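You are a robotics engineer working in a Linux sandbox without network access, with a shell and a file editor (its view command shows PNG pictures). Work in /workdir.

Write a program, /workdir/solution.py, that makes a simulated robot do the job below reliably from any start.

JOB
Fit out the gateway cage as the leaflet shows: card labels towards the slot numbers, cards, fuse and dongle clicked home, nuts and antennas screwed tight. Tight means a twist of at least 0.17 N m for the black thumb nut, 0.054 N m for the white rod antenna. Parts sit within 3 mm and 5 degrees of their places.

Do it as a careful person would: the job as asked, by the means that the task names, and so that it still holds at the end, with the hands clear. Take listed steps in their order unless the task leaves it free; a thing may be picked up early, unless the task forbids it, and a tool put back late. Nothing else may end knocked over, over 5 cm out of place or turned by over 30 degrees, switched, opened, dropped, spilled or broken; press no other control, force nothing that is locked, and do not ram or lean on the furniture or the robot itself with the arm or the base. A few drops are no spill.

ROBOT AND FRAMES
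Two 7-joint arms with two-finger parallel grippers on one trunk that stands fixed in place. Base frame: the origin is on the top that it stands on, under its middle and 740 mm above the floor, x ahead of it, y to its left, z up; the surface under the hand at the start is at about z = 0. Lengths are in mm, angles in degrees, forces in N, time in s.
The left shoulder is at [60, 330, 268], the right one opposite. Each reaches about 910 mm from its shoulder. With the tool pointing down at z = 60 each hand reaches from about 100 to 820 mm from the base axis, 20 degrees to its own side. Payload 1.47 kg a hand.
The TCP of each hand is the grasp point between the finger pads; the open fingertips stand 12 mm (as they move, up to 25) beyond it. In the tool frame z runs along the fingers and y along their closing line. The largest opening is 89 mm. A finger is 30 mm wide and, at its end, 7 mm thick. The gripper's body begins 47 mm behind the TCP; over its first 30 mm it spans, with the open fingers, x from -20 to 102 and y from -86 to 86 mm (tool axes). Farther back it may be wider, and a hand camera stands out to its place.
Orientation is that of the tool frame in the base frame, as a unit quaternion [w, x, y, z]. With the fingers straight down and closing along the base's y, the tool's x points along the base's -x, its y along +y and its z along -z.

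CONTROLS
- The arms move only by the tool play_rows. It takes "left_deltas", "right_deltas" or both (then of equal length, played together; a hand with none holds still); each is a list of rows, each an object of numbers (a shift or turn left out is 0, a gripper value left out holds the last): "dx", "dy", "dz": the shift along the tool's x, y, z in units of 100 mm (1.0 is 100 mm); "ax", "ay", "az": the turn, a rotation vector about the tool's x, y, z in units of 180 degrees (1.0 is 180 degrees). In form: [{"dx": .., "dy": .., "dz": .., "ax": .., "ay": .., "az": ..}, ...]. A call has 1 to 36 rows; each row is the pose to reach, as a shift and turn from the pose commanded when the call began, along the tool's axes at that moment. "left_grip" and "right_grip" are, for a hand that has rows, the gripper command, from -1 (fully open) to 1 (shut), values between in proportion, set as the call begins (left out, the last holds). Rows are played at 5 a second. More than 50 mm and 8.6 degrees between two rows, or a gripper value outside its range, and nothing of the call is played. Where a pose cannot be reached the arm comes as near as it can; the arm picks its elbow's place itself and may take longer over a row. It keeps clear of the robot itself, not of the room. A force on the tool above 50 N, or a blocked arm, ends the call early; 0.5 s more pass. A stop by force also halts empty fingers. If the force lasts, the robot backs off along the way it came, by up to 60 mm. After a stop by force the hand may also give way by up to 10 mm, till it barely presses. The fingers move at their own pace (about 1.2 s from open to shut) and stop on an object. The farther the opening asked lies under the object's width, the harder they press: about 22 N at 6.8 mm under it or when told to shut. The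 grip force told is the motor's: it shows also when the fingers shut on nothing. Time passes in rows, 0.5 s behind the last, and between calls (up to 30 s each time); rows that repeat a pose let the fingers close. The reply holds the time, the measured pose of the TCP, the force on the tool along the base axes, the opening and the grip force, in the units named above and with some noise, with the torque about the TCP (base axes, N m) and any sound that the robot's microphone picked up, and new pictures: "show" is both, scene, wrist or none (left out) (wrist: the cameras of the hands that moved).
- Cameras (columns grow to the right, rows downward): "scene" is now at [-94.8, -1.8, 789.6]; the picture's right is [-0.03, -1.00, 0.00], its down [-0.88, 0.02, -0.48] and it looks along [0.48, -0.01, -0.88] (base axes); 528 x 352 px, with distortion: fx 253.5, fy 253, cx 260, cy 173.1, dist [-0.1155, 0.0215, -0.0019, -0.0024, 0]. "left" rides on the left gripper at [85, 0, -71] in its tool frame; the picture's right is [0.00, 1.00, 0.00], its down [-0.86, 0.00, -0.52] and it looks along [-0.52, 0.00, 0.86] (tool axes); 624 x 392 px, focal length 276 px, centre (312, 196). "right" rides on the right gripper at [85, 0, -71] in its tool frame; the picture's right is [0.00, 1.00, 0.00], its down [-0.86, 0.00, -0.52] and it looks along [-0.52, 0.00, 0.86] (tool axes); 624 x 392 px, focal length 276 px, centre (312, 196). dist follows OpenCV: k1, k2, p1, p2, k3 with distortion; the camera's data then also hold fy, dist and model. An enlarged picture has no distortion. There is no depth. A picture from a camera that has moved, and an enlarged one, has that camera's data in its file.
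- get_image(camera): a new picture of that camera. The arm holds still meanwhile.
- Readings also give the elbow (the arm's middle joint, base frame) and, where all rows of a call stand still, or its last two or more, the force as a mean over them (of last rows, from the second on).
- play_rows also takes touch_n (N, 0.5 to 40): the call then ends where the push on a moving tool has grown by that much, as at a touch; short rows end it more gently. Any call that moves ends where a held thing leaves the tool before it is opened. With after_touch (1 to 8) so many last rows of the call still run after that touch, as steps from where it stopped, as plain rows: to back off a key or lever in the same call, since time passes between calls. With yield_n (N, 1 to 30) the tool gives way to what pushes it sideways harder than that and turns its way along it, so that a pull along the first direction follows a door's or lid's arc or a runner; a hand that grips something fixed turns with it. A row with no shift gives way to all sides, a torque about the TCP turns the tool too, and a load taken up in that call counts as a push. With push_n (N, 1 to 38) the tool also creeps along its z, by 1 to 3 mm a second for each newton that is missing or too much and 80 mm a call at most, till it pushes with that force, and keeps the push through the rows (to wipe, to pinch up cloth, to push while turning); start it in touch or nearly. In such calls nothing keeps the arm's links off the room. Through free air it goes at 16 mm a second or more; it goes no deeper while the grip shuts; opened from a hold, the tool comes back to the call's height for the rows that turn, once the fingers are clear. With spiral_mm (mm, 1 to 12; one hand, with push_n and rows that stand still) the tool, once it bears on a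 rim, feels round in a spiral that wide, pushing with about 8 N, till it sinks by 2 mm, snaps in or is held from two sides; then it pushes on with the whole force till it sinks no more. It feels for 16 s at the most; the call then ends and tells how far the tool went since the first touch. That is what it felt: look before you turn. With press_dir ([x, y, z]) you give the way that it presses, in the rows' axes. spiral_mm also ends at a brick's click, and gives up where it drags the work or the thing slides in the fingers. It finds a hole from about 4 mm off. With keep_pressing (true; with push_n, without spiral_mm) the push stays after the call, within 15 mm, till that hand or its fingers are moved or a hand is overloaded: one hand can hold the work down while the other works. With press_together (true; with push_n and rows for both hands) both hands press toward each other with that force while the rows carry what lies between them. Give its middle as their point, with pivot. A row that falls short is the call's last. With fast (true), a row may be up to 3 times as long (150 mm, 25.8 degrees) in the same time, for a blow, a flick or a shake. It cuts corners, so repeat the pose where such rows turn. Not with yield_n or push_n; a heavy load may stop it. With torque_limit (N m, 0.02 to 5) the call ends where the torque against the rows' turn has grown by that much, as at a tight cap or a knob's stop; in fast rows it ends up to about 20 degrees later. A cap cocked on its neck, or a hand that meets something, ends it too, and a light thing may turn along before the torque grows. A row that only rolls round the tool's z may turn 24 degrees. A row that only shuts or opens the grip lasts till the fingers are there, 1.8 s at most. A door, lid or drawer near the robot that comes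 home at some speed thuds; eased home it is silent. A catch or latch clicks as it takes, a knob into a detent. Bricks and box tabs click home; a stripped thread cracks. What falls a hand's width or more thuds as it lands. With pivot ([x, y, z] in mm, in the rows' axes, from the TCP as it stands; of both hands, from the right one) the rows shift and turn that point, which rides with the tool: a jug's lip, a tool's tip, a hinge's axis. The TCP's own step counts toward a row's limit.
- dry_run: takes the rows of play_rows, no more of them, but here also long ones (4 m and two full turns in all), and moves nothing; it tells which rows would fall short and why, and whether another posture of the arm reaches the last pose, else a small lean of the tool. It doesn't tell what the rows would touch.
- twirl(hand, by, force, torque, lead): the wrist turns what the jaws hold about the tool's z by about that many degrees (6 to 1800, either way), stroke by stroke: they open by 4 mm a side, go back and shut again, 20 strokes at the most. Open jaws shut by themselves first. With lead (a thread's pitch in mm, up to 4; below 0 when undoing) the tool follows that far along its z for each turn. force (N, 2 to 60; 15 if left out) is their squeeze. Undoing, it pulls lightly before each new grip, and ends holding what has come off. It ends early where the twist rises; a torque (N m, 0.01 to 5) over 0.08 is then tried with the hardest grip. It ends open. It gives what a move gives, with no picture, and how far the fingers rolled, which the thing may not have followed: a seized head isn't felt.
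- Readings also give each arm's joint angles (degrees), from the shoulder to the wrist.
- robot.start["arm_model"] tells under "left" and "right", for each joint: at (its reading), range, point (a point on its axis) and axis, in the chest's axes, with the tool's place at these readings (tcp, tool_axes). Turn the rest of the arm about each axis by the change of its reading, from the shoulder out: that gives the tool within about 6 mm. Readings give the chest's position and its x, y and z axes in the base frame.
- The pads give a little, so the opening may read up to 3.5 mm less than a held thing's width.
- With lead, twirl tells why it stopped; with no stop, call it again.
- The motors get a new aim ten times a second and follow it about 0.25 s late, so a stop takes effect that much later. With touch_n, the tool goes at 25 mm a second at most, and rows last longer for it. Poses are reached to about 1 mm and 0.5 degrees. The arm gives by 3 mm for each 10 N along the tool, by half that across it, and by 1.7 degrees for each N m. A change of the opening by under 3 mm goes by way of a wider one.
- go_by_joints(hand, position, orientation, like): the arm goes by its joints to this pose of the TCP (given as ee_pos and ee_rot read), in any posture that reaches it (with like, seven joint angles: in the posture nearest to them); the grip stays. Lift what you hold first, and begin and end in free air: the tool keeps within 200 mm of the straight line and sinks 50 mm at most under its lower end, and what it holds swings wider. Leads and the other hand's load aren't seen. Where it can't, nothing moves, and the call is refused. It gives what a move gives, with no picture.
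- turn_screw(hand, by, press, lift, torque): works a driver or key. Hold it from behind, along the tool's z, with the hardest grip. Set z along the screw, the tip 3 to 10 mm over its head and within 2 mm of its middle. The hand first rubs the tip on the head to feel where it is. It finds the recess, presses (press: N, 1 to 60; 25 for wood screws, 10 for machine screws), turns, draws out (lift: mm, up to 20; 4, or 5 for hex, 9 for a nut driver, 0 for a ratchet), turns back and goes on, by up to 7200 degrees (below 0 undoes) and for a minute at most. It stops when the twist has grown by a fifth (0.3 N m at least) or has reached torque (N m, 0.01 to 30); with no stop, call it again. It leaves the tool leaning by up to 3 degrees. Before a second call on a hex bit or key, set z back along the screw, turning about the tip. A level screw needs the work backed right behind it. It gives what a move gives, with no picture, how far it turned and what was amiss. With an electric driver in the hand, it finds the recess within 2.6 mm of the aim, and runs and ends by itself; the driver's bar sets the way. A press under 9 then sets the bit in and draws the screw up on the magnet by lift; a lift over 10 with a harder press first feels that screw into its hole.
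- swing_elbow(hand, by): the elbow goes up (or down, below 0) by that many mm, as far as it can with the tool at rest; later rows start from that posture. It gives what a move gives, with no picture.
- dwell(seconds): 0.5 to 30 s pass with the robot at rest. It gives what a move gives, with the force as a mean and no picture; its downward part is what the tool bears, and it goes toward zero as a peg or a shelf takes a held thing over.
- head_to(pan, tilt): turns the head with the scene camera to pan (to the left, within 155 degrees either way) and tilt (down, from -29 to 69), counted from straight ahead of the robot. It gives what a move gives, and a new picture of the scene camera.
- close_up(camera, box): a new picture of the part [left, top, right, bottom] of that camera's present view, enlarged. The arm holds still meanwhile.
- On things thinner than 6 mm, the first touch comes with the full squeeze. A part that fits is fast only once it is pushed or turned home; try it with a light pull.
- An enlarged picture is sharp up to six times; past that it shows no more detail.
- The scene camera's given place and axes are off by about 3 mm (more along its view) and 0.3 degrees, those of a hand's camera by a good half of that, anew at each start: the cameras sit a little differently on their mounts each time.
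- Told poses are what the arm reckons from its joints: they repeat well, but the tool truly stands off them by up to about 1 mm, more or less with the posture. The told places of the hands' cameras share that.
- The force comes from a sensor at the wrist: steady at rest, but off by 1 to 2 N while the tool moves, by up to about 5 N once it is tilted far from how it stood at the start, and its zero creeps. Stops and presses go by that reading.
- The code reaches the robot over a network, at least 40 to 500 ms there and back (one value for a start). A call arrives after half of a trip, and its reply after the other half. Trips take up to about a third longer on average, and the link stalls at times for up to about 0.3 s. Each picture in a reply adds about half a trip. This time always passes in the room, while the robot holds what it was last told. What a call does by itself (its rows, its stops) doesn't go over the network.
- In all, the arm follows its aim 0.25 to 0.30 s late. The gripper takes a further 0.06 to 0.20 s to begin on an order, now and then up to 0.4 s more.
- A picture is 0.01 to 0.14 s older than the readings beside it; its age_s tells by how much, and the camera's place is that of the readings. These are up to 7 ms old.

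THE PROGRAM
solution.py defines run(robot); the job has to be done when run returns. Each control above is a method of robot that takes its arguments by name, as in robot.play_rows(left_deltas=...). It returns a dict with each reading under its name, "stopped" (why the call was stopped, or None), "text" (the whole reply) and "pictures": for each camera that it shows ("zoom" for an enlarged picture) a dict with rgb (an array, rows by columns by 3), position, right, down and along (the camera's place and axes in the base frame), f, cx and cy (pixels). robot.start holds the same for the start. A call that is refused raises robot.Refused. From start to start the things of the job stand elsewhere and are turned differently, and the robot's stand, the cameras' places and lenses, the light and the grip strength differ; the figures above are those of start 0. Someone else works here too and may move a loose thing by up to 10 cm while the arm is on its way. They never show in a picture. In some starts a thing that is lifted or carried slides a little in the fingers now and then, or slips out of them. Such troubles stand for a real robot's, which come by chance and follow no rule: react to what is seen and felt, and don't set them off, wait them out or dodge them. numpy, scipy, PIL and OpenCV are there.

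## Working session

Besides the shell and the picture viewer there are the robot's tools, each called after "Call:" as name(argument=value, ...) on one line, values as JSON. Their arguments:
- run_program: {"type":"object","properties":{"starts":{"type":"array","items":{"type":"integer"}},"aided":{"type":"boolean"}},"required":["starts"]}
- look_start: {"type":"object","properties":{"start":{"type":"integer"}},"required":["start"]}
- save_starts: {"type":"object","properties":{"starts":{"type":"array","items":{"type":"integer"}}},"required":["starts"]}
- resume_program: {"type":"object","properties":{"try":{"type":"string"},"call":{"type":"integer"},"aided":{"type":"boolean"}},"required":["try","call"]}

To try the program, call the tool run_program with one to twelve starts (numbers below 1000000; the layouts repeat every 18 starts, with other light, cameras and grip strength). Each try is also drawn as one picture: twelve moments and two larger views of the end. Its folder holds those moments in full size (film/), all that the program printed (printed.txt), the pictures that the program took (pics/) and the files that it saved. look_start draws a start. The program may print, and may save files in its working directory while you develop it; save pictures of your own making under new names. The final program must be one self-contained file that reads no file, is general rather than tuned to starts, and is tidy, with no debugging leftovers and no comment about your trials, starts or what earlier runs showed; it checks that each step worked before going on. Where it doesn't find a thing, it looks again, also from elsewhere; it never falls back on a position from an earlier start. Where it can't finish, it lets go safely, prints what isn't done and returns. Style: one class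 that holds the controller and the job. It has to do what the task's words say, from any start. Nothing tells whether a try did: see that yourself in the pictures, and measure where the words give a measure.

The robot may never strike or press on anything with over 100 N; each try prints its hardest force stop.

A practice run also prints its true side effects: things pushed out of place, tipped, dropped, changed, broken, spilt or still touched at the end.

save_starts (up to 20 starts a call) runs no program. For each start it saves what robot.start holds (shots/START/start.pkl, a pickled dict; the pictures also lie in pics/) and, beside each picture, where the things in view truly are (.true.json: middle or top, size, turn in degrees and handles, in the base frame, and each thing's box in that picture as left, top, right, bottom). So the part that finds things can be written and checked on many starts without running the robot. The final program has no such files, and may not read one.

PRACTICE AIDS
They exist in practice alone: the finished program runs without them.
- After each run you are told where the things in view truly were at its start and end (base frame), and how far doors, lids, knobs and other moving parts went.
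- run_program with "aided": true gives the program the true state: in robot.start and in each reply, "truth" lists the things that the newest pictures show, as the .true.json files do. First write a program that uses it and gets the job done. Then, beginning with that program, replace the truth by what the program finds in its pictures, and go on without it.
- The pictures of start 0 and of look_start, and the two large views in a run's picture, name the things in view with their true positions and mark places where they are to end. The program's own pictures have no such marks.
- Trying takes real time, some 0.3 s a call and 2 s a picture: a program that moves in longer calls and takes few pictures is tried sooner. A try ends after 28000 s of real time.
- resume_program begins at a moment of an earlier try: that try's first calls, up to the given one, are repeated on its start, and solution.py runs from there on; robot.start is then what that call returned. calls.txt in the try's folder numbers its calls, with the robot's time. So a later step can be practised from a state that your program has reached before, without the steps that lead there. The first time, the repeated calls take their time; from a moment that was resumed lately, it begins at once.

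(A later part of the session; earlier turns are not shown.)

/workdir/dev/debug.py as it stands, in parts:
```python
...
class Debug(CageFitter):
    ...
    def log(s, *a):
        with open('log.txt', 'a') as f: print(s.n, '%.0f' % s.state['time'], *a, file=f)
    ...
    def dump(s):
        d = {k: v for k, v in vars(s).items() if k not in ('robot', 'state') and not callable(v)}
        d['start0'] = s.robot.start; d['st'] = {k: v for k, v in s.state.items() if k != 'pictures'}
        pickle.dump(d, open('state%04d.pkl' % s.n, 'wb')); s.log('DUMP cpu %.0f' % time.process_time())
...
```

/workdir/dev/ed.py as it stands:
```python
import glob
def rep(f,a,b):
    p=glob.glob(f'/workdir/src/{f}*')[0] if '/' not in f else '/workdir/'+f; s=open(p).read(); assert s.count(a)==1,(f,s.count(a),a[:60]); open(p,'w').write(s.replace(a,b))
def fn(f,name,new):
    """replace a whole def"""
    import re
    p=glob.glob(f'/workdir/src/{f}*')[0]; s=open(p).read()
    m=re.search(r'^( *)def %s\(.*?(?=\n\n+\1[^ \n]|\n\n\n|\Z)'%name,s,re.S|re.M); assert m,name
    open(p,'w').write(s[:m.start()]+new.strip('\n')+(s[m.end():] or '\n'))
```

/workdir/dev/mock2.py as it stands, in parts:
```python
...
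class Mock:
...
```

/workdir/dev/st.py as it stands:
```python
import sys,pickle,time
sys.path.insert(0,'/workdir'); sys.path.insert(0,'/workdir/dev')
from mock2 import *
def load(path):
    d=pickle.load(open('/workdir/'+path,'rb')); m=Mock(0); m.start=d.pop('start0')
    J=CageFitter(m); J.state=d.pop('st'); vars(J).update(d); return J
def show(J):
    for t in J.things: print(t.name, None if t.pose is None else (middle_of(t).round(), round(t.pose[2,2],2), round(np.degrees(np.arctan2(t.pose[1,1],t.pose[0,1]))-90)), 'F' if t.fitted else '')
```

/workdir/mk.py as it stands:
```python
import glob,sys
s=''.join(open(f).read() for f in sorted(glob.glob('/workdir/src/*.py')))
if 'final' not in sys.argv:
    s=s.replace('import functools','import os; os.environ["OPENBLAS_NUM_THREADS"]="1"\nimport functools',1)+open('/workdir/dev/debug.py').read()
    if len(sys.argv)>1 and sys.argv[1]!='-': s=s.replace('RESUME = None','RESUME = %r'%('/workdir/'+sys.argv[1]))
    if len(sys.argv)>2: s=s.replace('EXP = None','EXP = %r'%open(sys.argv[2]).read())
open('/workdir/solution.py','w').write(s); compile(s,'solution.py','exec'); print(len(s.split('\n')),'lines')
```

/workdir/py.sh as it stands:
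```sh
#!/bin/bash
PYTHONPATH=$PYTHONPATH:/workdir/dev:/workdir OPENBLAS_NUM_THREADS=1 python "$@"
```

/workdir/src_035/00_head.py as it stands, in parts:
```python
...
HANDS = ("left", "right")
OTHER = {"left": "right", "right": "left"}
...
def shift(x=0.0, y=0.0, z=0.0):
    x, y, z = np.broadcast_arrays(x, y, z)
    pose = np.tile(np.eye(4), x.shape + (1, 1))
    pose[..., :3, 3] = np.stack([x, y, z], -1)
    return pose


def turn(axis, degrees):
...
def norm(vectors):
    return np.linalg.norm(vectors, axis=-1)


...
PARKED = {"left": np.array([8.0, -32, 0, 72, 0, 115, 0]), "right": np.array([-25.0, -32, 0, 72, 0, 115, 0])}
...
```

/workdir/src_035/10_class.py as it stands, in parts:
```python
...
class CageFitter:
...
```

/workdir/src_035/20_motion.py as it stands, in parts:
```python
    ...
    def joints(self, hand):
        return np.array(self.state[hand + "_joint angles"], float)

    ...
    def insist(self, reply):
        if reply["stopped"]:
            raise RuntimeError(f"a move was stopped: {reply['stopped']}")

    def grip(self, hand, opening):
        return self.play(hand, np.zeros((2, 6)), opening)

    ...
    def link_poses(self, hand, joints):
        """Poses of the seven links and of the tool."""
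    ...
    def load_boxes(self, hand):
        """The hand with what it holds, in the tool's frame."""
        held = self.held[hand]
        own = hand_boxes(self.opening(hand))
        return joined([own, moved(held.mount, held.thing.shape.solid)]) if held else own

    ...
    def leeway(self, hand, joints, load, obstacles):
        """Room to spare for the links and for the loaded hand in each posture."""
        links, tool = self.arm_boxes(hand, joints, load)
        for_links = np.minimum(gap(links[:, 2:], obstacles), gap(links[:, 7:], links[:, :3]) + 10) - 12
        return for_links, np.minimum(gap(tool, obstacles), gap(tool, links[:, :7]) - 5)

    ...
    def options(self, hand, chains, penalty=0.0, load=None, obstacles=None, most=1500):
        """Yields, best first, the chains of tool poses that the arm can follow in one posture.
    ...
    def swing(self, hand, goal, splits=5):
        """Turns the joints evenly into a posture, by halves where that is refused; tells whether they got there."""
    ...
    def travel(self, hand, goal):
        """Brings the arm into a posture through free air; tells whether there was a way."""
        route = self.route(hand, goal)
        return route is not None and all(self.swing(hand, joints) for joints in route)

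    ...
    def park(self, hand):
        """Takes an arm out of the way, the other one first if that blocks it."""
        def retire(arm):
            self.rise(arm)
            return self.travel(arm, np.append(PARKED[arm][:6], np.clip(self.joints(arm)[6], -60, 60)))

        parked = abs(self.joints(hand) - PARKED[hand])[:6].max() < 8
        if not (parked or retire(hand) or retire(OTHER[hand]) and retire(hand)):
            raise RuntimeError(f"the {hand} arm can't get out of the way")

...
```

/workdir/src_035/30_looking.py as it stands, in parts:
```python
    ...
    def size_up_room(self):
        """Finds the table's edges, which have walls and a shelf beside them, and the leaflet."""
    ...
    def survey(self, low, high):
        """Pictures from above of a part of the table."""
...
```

```bash
cd /workdir && cat > /tmp/e.py <<'E'
from ed import *
fn('20','swing','''    def swing(self, hand, goal, splits=6):
        """Turns the joints evenly into a posture; tells whether they got there.

        It goes by halves where the whole is refused, and high up, where a long move may end in another posture.
        """
        pose = self.link_poses(hand, goal)[-1]
        x, y, z, w = Rotation.from_matrix(pose[:3, :3]).as_quat().tolist()
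        if pose[Z, 3] < 380 or abs(goal - self.joints(hand)).max() < 22 or np.allclose(goal[:6], PARKED[hand][:6]):
            with contextlib.suppress(self.robot.Refused):
                self.insist(self.call("go_by_joints", hand=hand, position=pose[:3, 3].tolist(),
                                      orientation=[w, x, y, z], like=goal.tolist()))
                return abs(goal - self.joints(hand)).max() < 30
        return splits > 0 and all(self.swing(hand, half, splits - 1) for half in ((self.joints(hand) + goal) / 2, goal))
''')
rep('20','''            return self.travel(arm, np.append(PARKED[arm][:6], np.clip(self.joints(arm)[6], -60, 60)))
''','''            goals = np.array([[*PARKED[arm][:6], roll] for roll in (np.clip(self.joints(arm)[6], -60, 60), 0)])
            return self.travel(arm, goals[self.leeway(arm, goals, self.load_boxes(arm), self.room)[1].argmax()])
''')
rep('00','import functools','import contextlib\nimport functools')
E
./py.sh /tmp/e.py; cat > dev/x8.py <<'E'
seed=int(os.getcwd().split('start')[-1]); rng=np.random.default_rng(seed)
s.size_up_room()
s.park('right'); s.park('left')
for h in HANDS: s.grip(h,0 if seed%2 else 40)
D=[]
call=s.call
def logged(control,**k):
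    if control!='go_by_joints': return call(control,**k)
    h=k['hand']; a,t=s.joints(h),s.state['time']
    try: r=call(control,**k)
    except s.robot.Refused: D.append((h,a,np.array(k['like']),None,0)); raise
    D.append((h,a,np.array(k['like']),s.joints(h),s.state['time']-t)); return r
s.call=logged; s.snap=lambda h:0
t0=time.time()
while time.time()-t0<1100:
  try:
    s.survey(*s.table + [[110], [-110]] + rng.uniform(-30, 30, (2, 2)))
    n=len(D)
    while len(D)<n+150:
        h=HANDS[rng.integers(2)]
        for _ in range(3):
            T=shift(rng.uniform(30,520),rng.uniform(-100,600)*(1 if h=='left' else -1),rng.uniform(170,330))@turn(Z,rng.uniform(0,360))@turn(Y,180-rng.uniform(0,60))@turn(Z,rng.uniform(0,360))
            o=next(s.options(h,T[None,None]),None)
            if o is None or o.cost>150 or o.joints[0][5]>0 and rng.random()<.5: continue
            s.park(OTHER[h]); s.log('RES',s.travel(h,o.joints[0]))
  except RuntimeError as e: s.log('ERR',e)
pickle.dump(D,open('D.pkl','wb'))
E
python mk.py - dev/x8.py
```

```text
2076 lines
```

Call:
run_program(starts=[13,44,47,78], aided=true)

```text
start 13: the program ran to its end; ended at 1632 s after 805 calls; force stops 0; side effects: none; picture: runs/037_start13/film.png
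truly, at the start (base frame, mm): gateway cage middle [336.0, 240.0, 51.0], turned -90.0 degrees; white dust filter middle [408.0, -121.0, 48.0], turned -90.0 degrees; fan cassette middle [379.0, -224.0, 44.0], turned -83.0 degrees; lock bar middle [264.0, 525.0, 16.0], turned -90.0 degrees; red supply card middle [480.0, 189.0, 8.0], turned 151.0 degrees; green input card middle [178.0, 136.0, 8.0], turned -116.0 degrees; yellow radio card middle [434.0, 589.0, 28.0], turned 5.0 degrees; black logic card middle [153.0, -28.0, 8.0], turned -162.0 degrees; blue network card middle [408.0, 445.0, 48.0], turned -90.0 degrees; orange radio card middle [408.0, 525.0, 48.0], turned -90.0 degrees; black thumb nut middle [348.0, 390.0, 9.0], turned -104.0 degrees; black thumb nut middle [512.0, 362.0, 9.0], turned -48.0 degrees; brown fuse carrier middle [395.0, 84.0, 17.0], turned -167.0 degrees; purple licence dongle middle [286.0, -70.0, 26.0], turned -90.0 degrees; white rod antenna middle [286.0, 35.0, 36.0], turned -90.0 degrees; white rod antenna middle [286.0, -15.0, 36.0], turned -90.0 degrees
truly, at the end (base frame, mm): gateway cage middle [336.0, 240.0, 51.0], turned -90.0 degrees; white dust filter middle [408.0, -121.0, 48.0], turned -90.0 degrees; fan cassette middle [379.0, -224.0, 44.0], turned -83.0 degrees; lock bar middle [264.0, 525.0, 16.0], turned -90.0 degrees; red supply card middle [480.0, 189.0, 8.0], turned 151.0 degrees; green input card middle [178.0, 136.0, 8.0], turned -116.0 degrees; yellow radio card middle [434.0, 589.0, 28.0], turned 5.0 degrees; black logic card middle [153.0, -28.0, 8.0], turned -162.0 degrees; green input card middle [122.0, 454.0, 8.0], turned 12.0 degrees; blue network card middle [408.0, 445.0, 48.0], turned -90.0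 degrees; orange radio card middle [408.0, 525.0, 48.0], turned -90.0 degrees; black thumb nut middle [348.0, 390.0, 9.0], turned -104.0 degrees; black thumb nut middle [512.0, 362.0, 9.0], turned -48.0 degrees; brown fuse carrier middle [395.0, 84.0, 17.0], turned -167.0 degrees; purple licence dongle middle [286.0, -70.0, 26.0], turned -90.0 degrees; white rod antenna middle [286.0, 35.0, 36.0], turned -90.0 degrees

start 44: the program ran to its end; ended at 1680 s after 899 calls; force stops 0; side effects: none; picture: runs/037_start44/film.png
truly, at the start (base frame, mm): gateway cage middle [319.0, -71.0, 51.0], turned 79.0 degrees; white dust filter middle [416.0, -416.0, 48.0], turned -90.0 degrees; fan cassette middle [416.0, -360.0, 48.0], turned -90.0 degrees; lock bar middle [264.0, 225.0, 16.0], turned -90.0 degrees; red supply card middle [408.0, 185.0, 48.0], turned -90.0 degrees; green input card middle [290.0, -297.0, 19.0], turned 2.0 degrees; yellow radio card middle [327.0, 159.0, 42.0], turned 176.0 degrees; black logic card middle [263.0, -504.0, 15.0], turned -90.0 degrees; green input card middle [593.0, 217.0, 8.0], turned 5.0 degrees; blue network card middle [408.0, 145.0, 48.0], turned -90.0 degrees; orange radio card middle [408.0, 225.0, 48.0], turned -90.0 degrees; black thumb nut middle [158.0, 195.0, 9.0], turned 145.0 degrees; black thumb nut middle [440.0, 79.0, 9.0], turned 145.0 degrees; brown fuse carrier middle [513.0, -428.0, 7.0], turned 92.0 degrees; purple licence dongle middle [294.0, -364.0, 26.0], turned -90.0 degrees; white rod antenna middle [329.0, -257.0, 10.0], turned -88.0 degrees
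truly, at the end (base frame, mm): gateway cage middle [319.0, -71.0, 51.0], turned 79.0 degrees; white dust filter middle [416.0, -416.0, 48.0], turned -90.0 degrees; fan cassette middle [416.0, -360.0, 48.0], turned -90.0 degrees; lock bar middle [264.0, 225.0, 16.0], turned -90.0 degrees; red supply card middle [408.0, 185.0, 48.0], turned -90.0 degrees; green input card middle [290.0, -297.0, 19.0], turned 2.0 degrees; yellow radio card middle [327.0, 159.0, 42.0], turned 176.0 degrees; black logic card middle [263.0, -504.0, 15.0], turned -90.0 degrees; green input card middle [593.0, 217.0, 8.0], turned 5.0 degrees; blue network card middle [408.0, 145.0, 48.0], turned -90.0 degrees; orange radio card middle [408.0, 225.0, 48.0], turned -90.0 degrees; black thumb nut middle [158.0, 195.0, 9.0], turned 145.0 degrees; black thumb nut middle [440.0, 79.0, 9.0], turned 145.0 degrees; brown fuse carrier middle [513.0, -428.0, 7.0], turned 92.0 degrees; purple licence dongle middle [294.0, -364.0, 26.0], turned -90.0 degrees; white rod antenna middle [329.0, -257.0, 10.0], turned -88.0 degrees

start 47: the program ran to its end; ended at 1471 s after 705 calls; force stops 0; side effects: none; picture: runs/037_start47/film.png
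truly, at the start (base frame, mm): gateway cage middle [247.0, 28.0, 51.0], turned -3.0 degrees; white dust filter middle [358.0, -371.0, 48.0], turned -90.0 degrees; fan cassette middle [387.0, -252.0, 48.0], turned 8.0 degrees; lock bar middle [214.0, 275.0, 16.0], turned -90.0 degrees; red supply card middle [358.0, 235.0, 48.0], turned -90.0 degrees; green input card middle [434.0, -123.0, 8.0], turned -80.0 degrees; yellow radio card middle [603.0, 275.0, 8.0], turned -33.0 degrees; black logic card middle [153.0, -164.0, 12.0], turned 136.0 degrees; green input card middle [455.0, 81.0, 8.0], turned 0.0 degrees; blue network card middle [281.0, 291.0, 44.0], turned -17.0 degrees; orange radio card middle [358.0, 274.0, 48.0], turned -90.0 degrees; black thumb nut middle [74.0, 146.0, 9.0], turned 120.0 degrees; black thumb nut middle [148.0, 199.0, 9.0], turned -1.0 degrees; brown fuse carrier middle [29.0, -222.0, 17.0], turned 173.0 degrees; purple licence dongle middle [236.0, -320.0, 26.0], turned -90.0 degrees; white rod antenna middle [236.0, -215.0, 36.0], turned -90.0 degrees
truly, at the end (base frame, mm): gateway cage middle [247.0, 28.0, 51.0], turned -3.0 degrees; white dust filter middle [358.0, -371.0, 48.0], turned -90.0 degrees; fan cassette middle [387.0, -252.0, 48.0], turned 8.0 degrees; lock bar middle [214.0, 275.0, 16.0], turned -90.0 degrees; red supply card middle [358.0, 235.0, 48.0], turned -90.0 degrees; green input card middle [434.0, -123.0, 8.0], turned -80.0 degrees; yellow radio card middle [603.0, 275.0, 8.0], turned -33.0 degrees; black logic card middle [153.0, -164.0, 12.0], turned 136.0 degrees; green input card middle [455.0, 81.0, 8.0], turned 0.0 degrees; blue network card middle [281.0, 291.0, 44.0], turned -17.0 degrees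; orange radio card middle [358.0, 274.0, 48.0], turned -90.0 degrees; black thumb nut middle [74.0, 146.0, 9.0], turned 120.0 degrees; black thumb nut middle [148.0, 199.0, 9.0], turned -1.0 degrees; brown fuse carrier middle [29.0, -222.0, 17.0], turned 173.0 degrees; purple licence dongle middle [236.0, -320.0, 26.0], turned -90.0 degrees; white rod antenna middle [236.0, -215.0, 36.0], turned -90.0 degrees

start 78: the program ran to its end; ended at 1735 s after 851 calls; force stops 0; side effects: none; picture: runs/037_start78/film.png
truly, at the start (base frame, mm): gateway cage middle [286.0, -210.0, 51.0], turned -90.0 degrees; white dust filter middle [358.0, -571.0, 48.0], turned -90.0 degrees; fan cassette middle [172.0, -295.0, 44.0], turned -172.0 degrees; lock bar middle [214.0, 75.0, 16.0], turned -90.0 degrees; red supply card middle [434.0, -96.0, 11.0], turned -50.0 degrees; green input card middle [358.0, -415.0, 48.0], turned -90.0 degrees; yellow radio card middle [358.0, 155.0, 48.0], turned -90.0 degrees; green input card middle [138.0, 94.0, 9.0], turned 167.0 degrees; blue network card middle [358.0, -5.0, 48.0], turned -90.0 degrees; orange radio card middle [153.0, -119.0, 8.0], turned 178.0 degrees; black thumb nut middle [350.0, 223.0, 9.0], turned -180.0 degrees; black thumb nut middle [453.0, 8.0, 9.0], turned -27.0 degrees; brown fuse carrier middle [480.0, -623.0, 17.0], turned -30.0 degrees; purple licence dongle middle [236.0, -520.0, 26.0], turned -90.0 degrees; white rod antenna middle [236.0, -415.0, 36.0], turned -90.0 degrees; white rod antenna middle [236.0, -465.0, 36.0], turned -90.0 degrees
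truly, at the end (base frame, mm): gateway cage middle [286.0, -210.0, 51.0], turned -90.0 degrees; white dust filter middle [358.0, -571.0, 48.0], turned -90.0 degrees; fan cassette middle [172.0, -295.0, 44.0], turned -172.0 degrees; lock bar middle [214.0, 75.0, 16.0], turned -90.0 degrees; red supply card middle [434.0, -96.0, 11.0], turned -50.0 degrees; green input card middle [358.0, -415.0, 48.0], turned -90.0 degrees; yellow radio card middle [358.0, 155.0, 48.0], turned -90.0 degrees; black logic card middle [42.0, -470.0, 8.0], turned -164.0 degrees; green input card middle [138.0, 94.0, 9.0], turned 167.0 degrees; blue network card middle [358.0, -5.0, 48.0], turned -90.0 degrees; orange radio card middle [153.0, -119.0, 8.0], turned 178.0 degrees; black thumb nut middle [350.0, 223.0, 9.0], turned -180.0 degrees; black thumb nut middle [453.0, 8.0, 9.0], turned -27.0 degrees; brown fuse carrier middle [480.0, -623.0, 17.0], turned -30.0 degrees; purple licence dongle middle [236.0, -520.0, 26.0], turned -90.0 degrees; white rod antenna middle [236.0, -415.0, 36.0], turned -90.0 degrees
```

```bash
cd /workdir; grep -h "ERR\|leant" runs/037*/log.txt | cut -c1-200 | head; grep -c "RES False" runs/037*/log.txt; grep -c "RES True" runs/037*/log.txt; cat > dev/t31.py <<'E'
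from st import *
import glob
J=CageFitter(Mock(0))
D=sum([pickle.load(open(f,'rb')) for f in sorted(glob.glob('/workdir/runs/%s*/D.pkl'%sys.argv[1]))],[])
print(len(D),'refused',sum(d[3] is None for d in D))
I=lambda v:v.round().astype(int)
E=[];A=[]
for h,a,b,c,t in D:
    e=-1 if c is None else norm(J.link_poses(h,c)[3][:3,3]-J.link_poses(h,b)[3][:3,3]); E.append(e)
    if e<0 or e>25: print(h[0],I(a),I(b),None if c is None else I(c-b),round(e),round(J.link_poses(h,b)[-1][2,3]))
    if c is not None:
        p=J.link_poses(h,np.linspace(a,c,20))[-1][:,:3,3]
        A.append((abs(c-a).max(),norm(np.diff(p,axis=0)).sum(),t,len(E)-1))
print(np.percentile(E,[50,90,99,100]).round())
A=np.array(A); pred=1.3+np.maximum(A[:,0]/60,A[:,1]/300); r=A[:,2]-pred
print(np.percentile(r,[1,50,90,99,100]).round(1))
for k in np.argsort(-r)[:8]: h,a,b,c,t=D[int(A[k,3])]; print(h[0],I(a),I(c),round(t,1),round(pred[k],1))
E
./py.sh dev/t31.py 037 | head -60
```

```text
182 379 ERR the left arm can't get out of the way
183 381 ERR the left arm can't get out of the way
270 555 ERR the left arm can't get out of the way
runs/037_start13/log.txt:3
runs/037_start44/log.txt:6
runs/037_start47/log.txt:5
runs/037_start78/log.txt:2
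runs/037_start13/log.txt:198
runs/037_start44/log.txt:192
runs/037_start47/log.txt:146
runs/037_start78/log.txt:186
3228 refused 8
l [ 32 -17 -20 117  53  38 148] [ 57 -68 -30 162 141 -78 153] [-7  3  2 -1  2  4 -6] 33 202
l [ -24  -27    1  134    0   73 -131] [  41  -50   15  147  -10  118 -118] None -1 297
l [  10  -38    7  140   -6   96 -124] [  41  -50   15  147  -10  118 -118] None -1 297
l [  24  -44   12  144   -8  107 -122] [  41  -50   15  147  -10  118 -118] None -1 297
l [  34  -47   12  145  -10  112 -119] [  41  -50   15  147  -10  118 -118] None -1 297
l [  38  -48   14  146  -10  115 -118] [  41  -50   15  147  -10  118 -118] None -1 297
l [  40  -49   14  147  -10  116 -118] [  41  -50   15  147  -10  118 -118] None -1 297
l [  40  -49   14  147  -10  116 -118] [  41  -49   15  147  -10  117 -118] None -1 296
l [ 71 -66   0 160  55   1 -46] [ 69 -75 -20 169 124 -78  40] [-5  1  1 -1  2  4 -4] 26 235
r [125 -57  -2 156 -16  91 125] [ 91 -66   1 147 -21  94 118] [-5  0  2  0  3 -2 -4] 26 343
r [-24 -32   0  72   0 115  -6] [ 26   6   0 104 -17  89  73] None -1 263
l [120 -43   2 112 -11 115 122] [135 -43   0 119 -13 116 130] [-8  0  4  0  2 -1 -4] 26 427
l [127 -43   4 119 -12 115 126] [133 -52   0 153 -12  91 134] [-6 -1  5  0  3 -1 -4] 26 247
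r [ 81 -60   9 133  -5 106 100] [ 61 -65  13 123  -1 115  89] [ 8  2 -1  0 -2  0  6] 34 449
r [ 69 -64  12 123  -4 115  95] [ 55 -67  15 118  -1 120  86] [ 8  2 -1  0 -2  0  7] 36 471
l [-123  -37   -3  146   12   82 -128] [-116  -53   15  154   28   84 -111] [ 7  1 -4  0 -3 -2  4] 28 247
l [-122  -37   -2  146   13   81 -126] [-114  -51   15  153   28   83 -110] [ 6  1 -5  0 -3 -2  3] 25 247
l [-120  -39   -4   96    1  110 -148] [-140  -58  -15  154   -3   98 -146] [ 6 -1 -4  0 -2  0  4] 26 247
r [-134  -60  -32  137  -18  114 -149] [-138  -53  -24  123  -13  114 -153] [ 6 -2 -2  0 -2  1  4] 27 395
r [-132  -55  -26  123  -15  115 -148] [-135  -48  -19  109  -11  115 -150] [ 7 -2 -2  0 -3  1  4] 27 477
r [-128  -63  -32  138  -16  115 -142] [-133  -55  -24  124  -12  114 -146] [ 6 -2 -2  0 -2  1  5] 27 395
r [-127  -57  -26  124  -14  115 -141] [-130  -50  -19  110  -10  115 -144] [ 7 -2 -2  0 -2  1  4] 25 477
[ 2.  7. 22. 36.]
[-1.2 -0.3  0.3  0.7  1.8]
l [  37  -21   15  141   23  103 -140] [-35 -57  16 153   5  98 152] 8.0 6.2
l [127 -53   5 154 -10  90 130] [125 -49   5 139  -7  94 129] 3.2 1.6
l [-22  30  -1  70  -9 136  86] [ -21    8    6  118  -25   81 -137] 6.3 5.0
l [   6  -64  -35  151  -20  113 -126] [ -5 -48 -19 131 -13 106 -34] 4.0 2.8
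r [-25 -32   0  72   0 115  27] [-25 -32   0  72   0 115  27] 2.4 1.3
l [  15   32   36   83   -9   81 -166] [ 30  -2  13 133  42  78   2] 5.2 4.1
r [  41  -17    0  136   38   57 -112] [ 33 -52   1 150 -25  86  79] 5.5 4.5
r [123 -50   4 154 -15  78  99] [ 76 -67 -18 151   8 103  54] 3.1 2.1
```

```bash
cd /workdir && for f in runs/037*/log.txt; do grep -H -B5 -A4 "ERR" $f | cut -c6-130; done
```

```text
037_start47/log.txt-179 375  . go_b l [ 19. -27. -22. 113. 123. -49.  25.] {} @ [425.5 578.7 483.1] F [-0.2 -1.1  0. ] w 0.0 
037_start47/log.txt-180 376  . go_b l [ 21. -26. -23. 115. 134. -62.  22.] {} @ [376.3 543.5 420.7] F [-0.1 -0.8 -0.2] w 0.0 
037_start47/log.txt-181 378  . go_b l [-16. -36. -42. 141. 150. -68.  43.] {} @ [ 81.  550.8 223.4] F [-0.3 -0.2  0.7] w 0.0 
037_start47/log.txt-181 378 RES True
037_start47/log.txt-182 379  . go_b r [-25. -32.   0.  72.   0. 115.  60.] {} @ [ 262.5 -423.9  665.2] F [0.4 0.4 0. ] w 0.0 
037_start47/log.txt:182 379 ERR the left arm can't get out of the way
037_start47/log.txt-183 381  . go_b r [-25. -32.   0.  72.   0. 115.  60.] {} @ [ 262.5 -424.   665.2] F [ 0.4  0.4 -0.1] w 0
037_start47/log.txt:183 381 ERR the left arm can't get out of the way
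037_start47/log.txt-184 382  . go_b l [ -8. -41. -41. 135. 149. -79.  48.] {} @ [ 81.7 550.8 273.1] F [-0.3 -0.1  0.3] w 0.0 
037_start47/log.txt-185 384  . go_b l [ -3. -41. -32. 127. 140. -64.  49.] {} @ [181.3 626.5 345.9] F [-0.3 -0.2  0.2] w 0.0 
037_start47/log.txt-186 385  . go_b l [  3. -41. -23. 119. 131. -50.  50.] {} @ [293.3 640.4 472.8] F [-0.4 -0.5  0.4] w 0.0 
037_start47/log.txt-187 386  . go_b l [  9. -42. -14. 111. 122. -36.  51.] {} @ [380.3 574.9 627.9] F [ 0.7 -1.1 -0.3] w 0.0 

037_start47/log.txt-269 553  . go_b l [-117.  -34.  -21.  159. -164.  -61. -140.] {} @ [ 48.1 467.6 190.9] F [-0.1 -0.7  0.7]
037_start47/log.txt-269 553 RES True
037_start47/log.txt-269 553 RES False
037_start47/log.txt-269 553 RES False
037_start47/log.txt-270 555  . go_b r [-25. -32.   0.  72.  -0. 115.  27.] {} @ [ 262.6 -424.3  665.2] F [0.6 0.3 0.3] w 0.0 
037_start47/log.txt:270 555 ERR the left arm can't get out of the way
037_start47/log.txt-271 558  . go_b l [ -62.  -27.   -8.  138. -135.  -58.  -92.] {} @ [312.9 511.6 321.9] F [ 0.3 -0.6  0.5]
037_start47/log.txt-272 560  . go_b l [ -60.  -27.   -5.  136. -126.  -48.  -89.] {} @ [365.4 545.7 356.6] F [ 0.  -1.   0.2]
037_start47/log.txt-273 561  . go_b l [ -51.  -27.   -8.  133. -120.  -34.  -83.] {} @ [410.8 572.3 401.8] F [ 0.4 -1.1  0.2]
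037_start47/log.txt-274 562  . go_b l [ -49.  -27.   -4.  130. -111.  -24.  -80.] {} @ [446.7 591.9 451.1] F [ 0.4 -1.6  0. ]
```

```bash
cd /workdir && cat > /tmp/e.py <<'E'
from ed import *
rep('20','retire(OTHER[hand]) and retire(hand)):','retire(OTHER[hand]) and any(retire(hand) for _ in range(4))):')
E
./py.sh /tmp/e.py; python mk.py; rm -rf src_035; cp -r src src_038
```

```text
2076 lines
```

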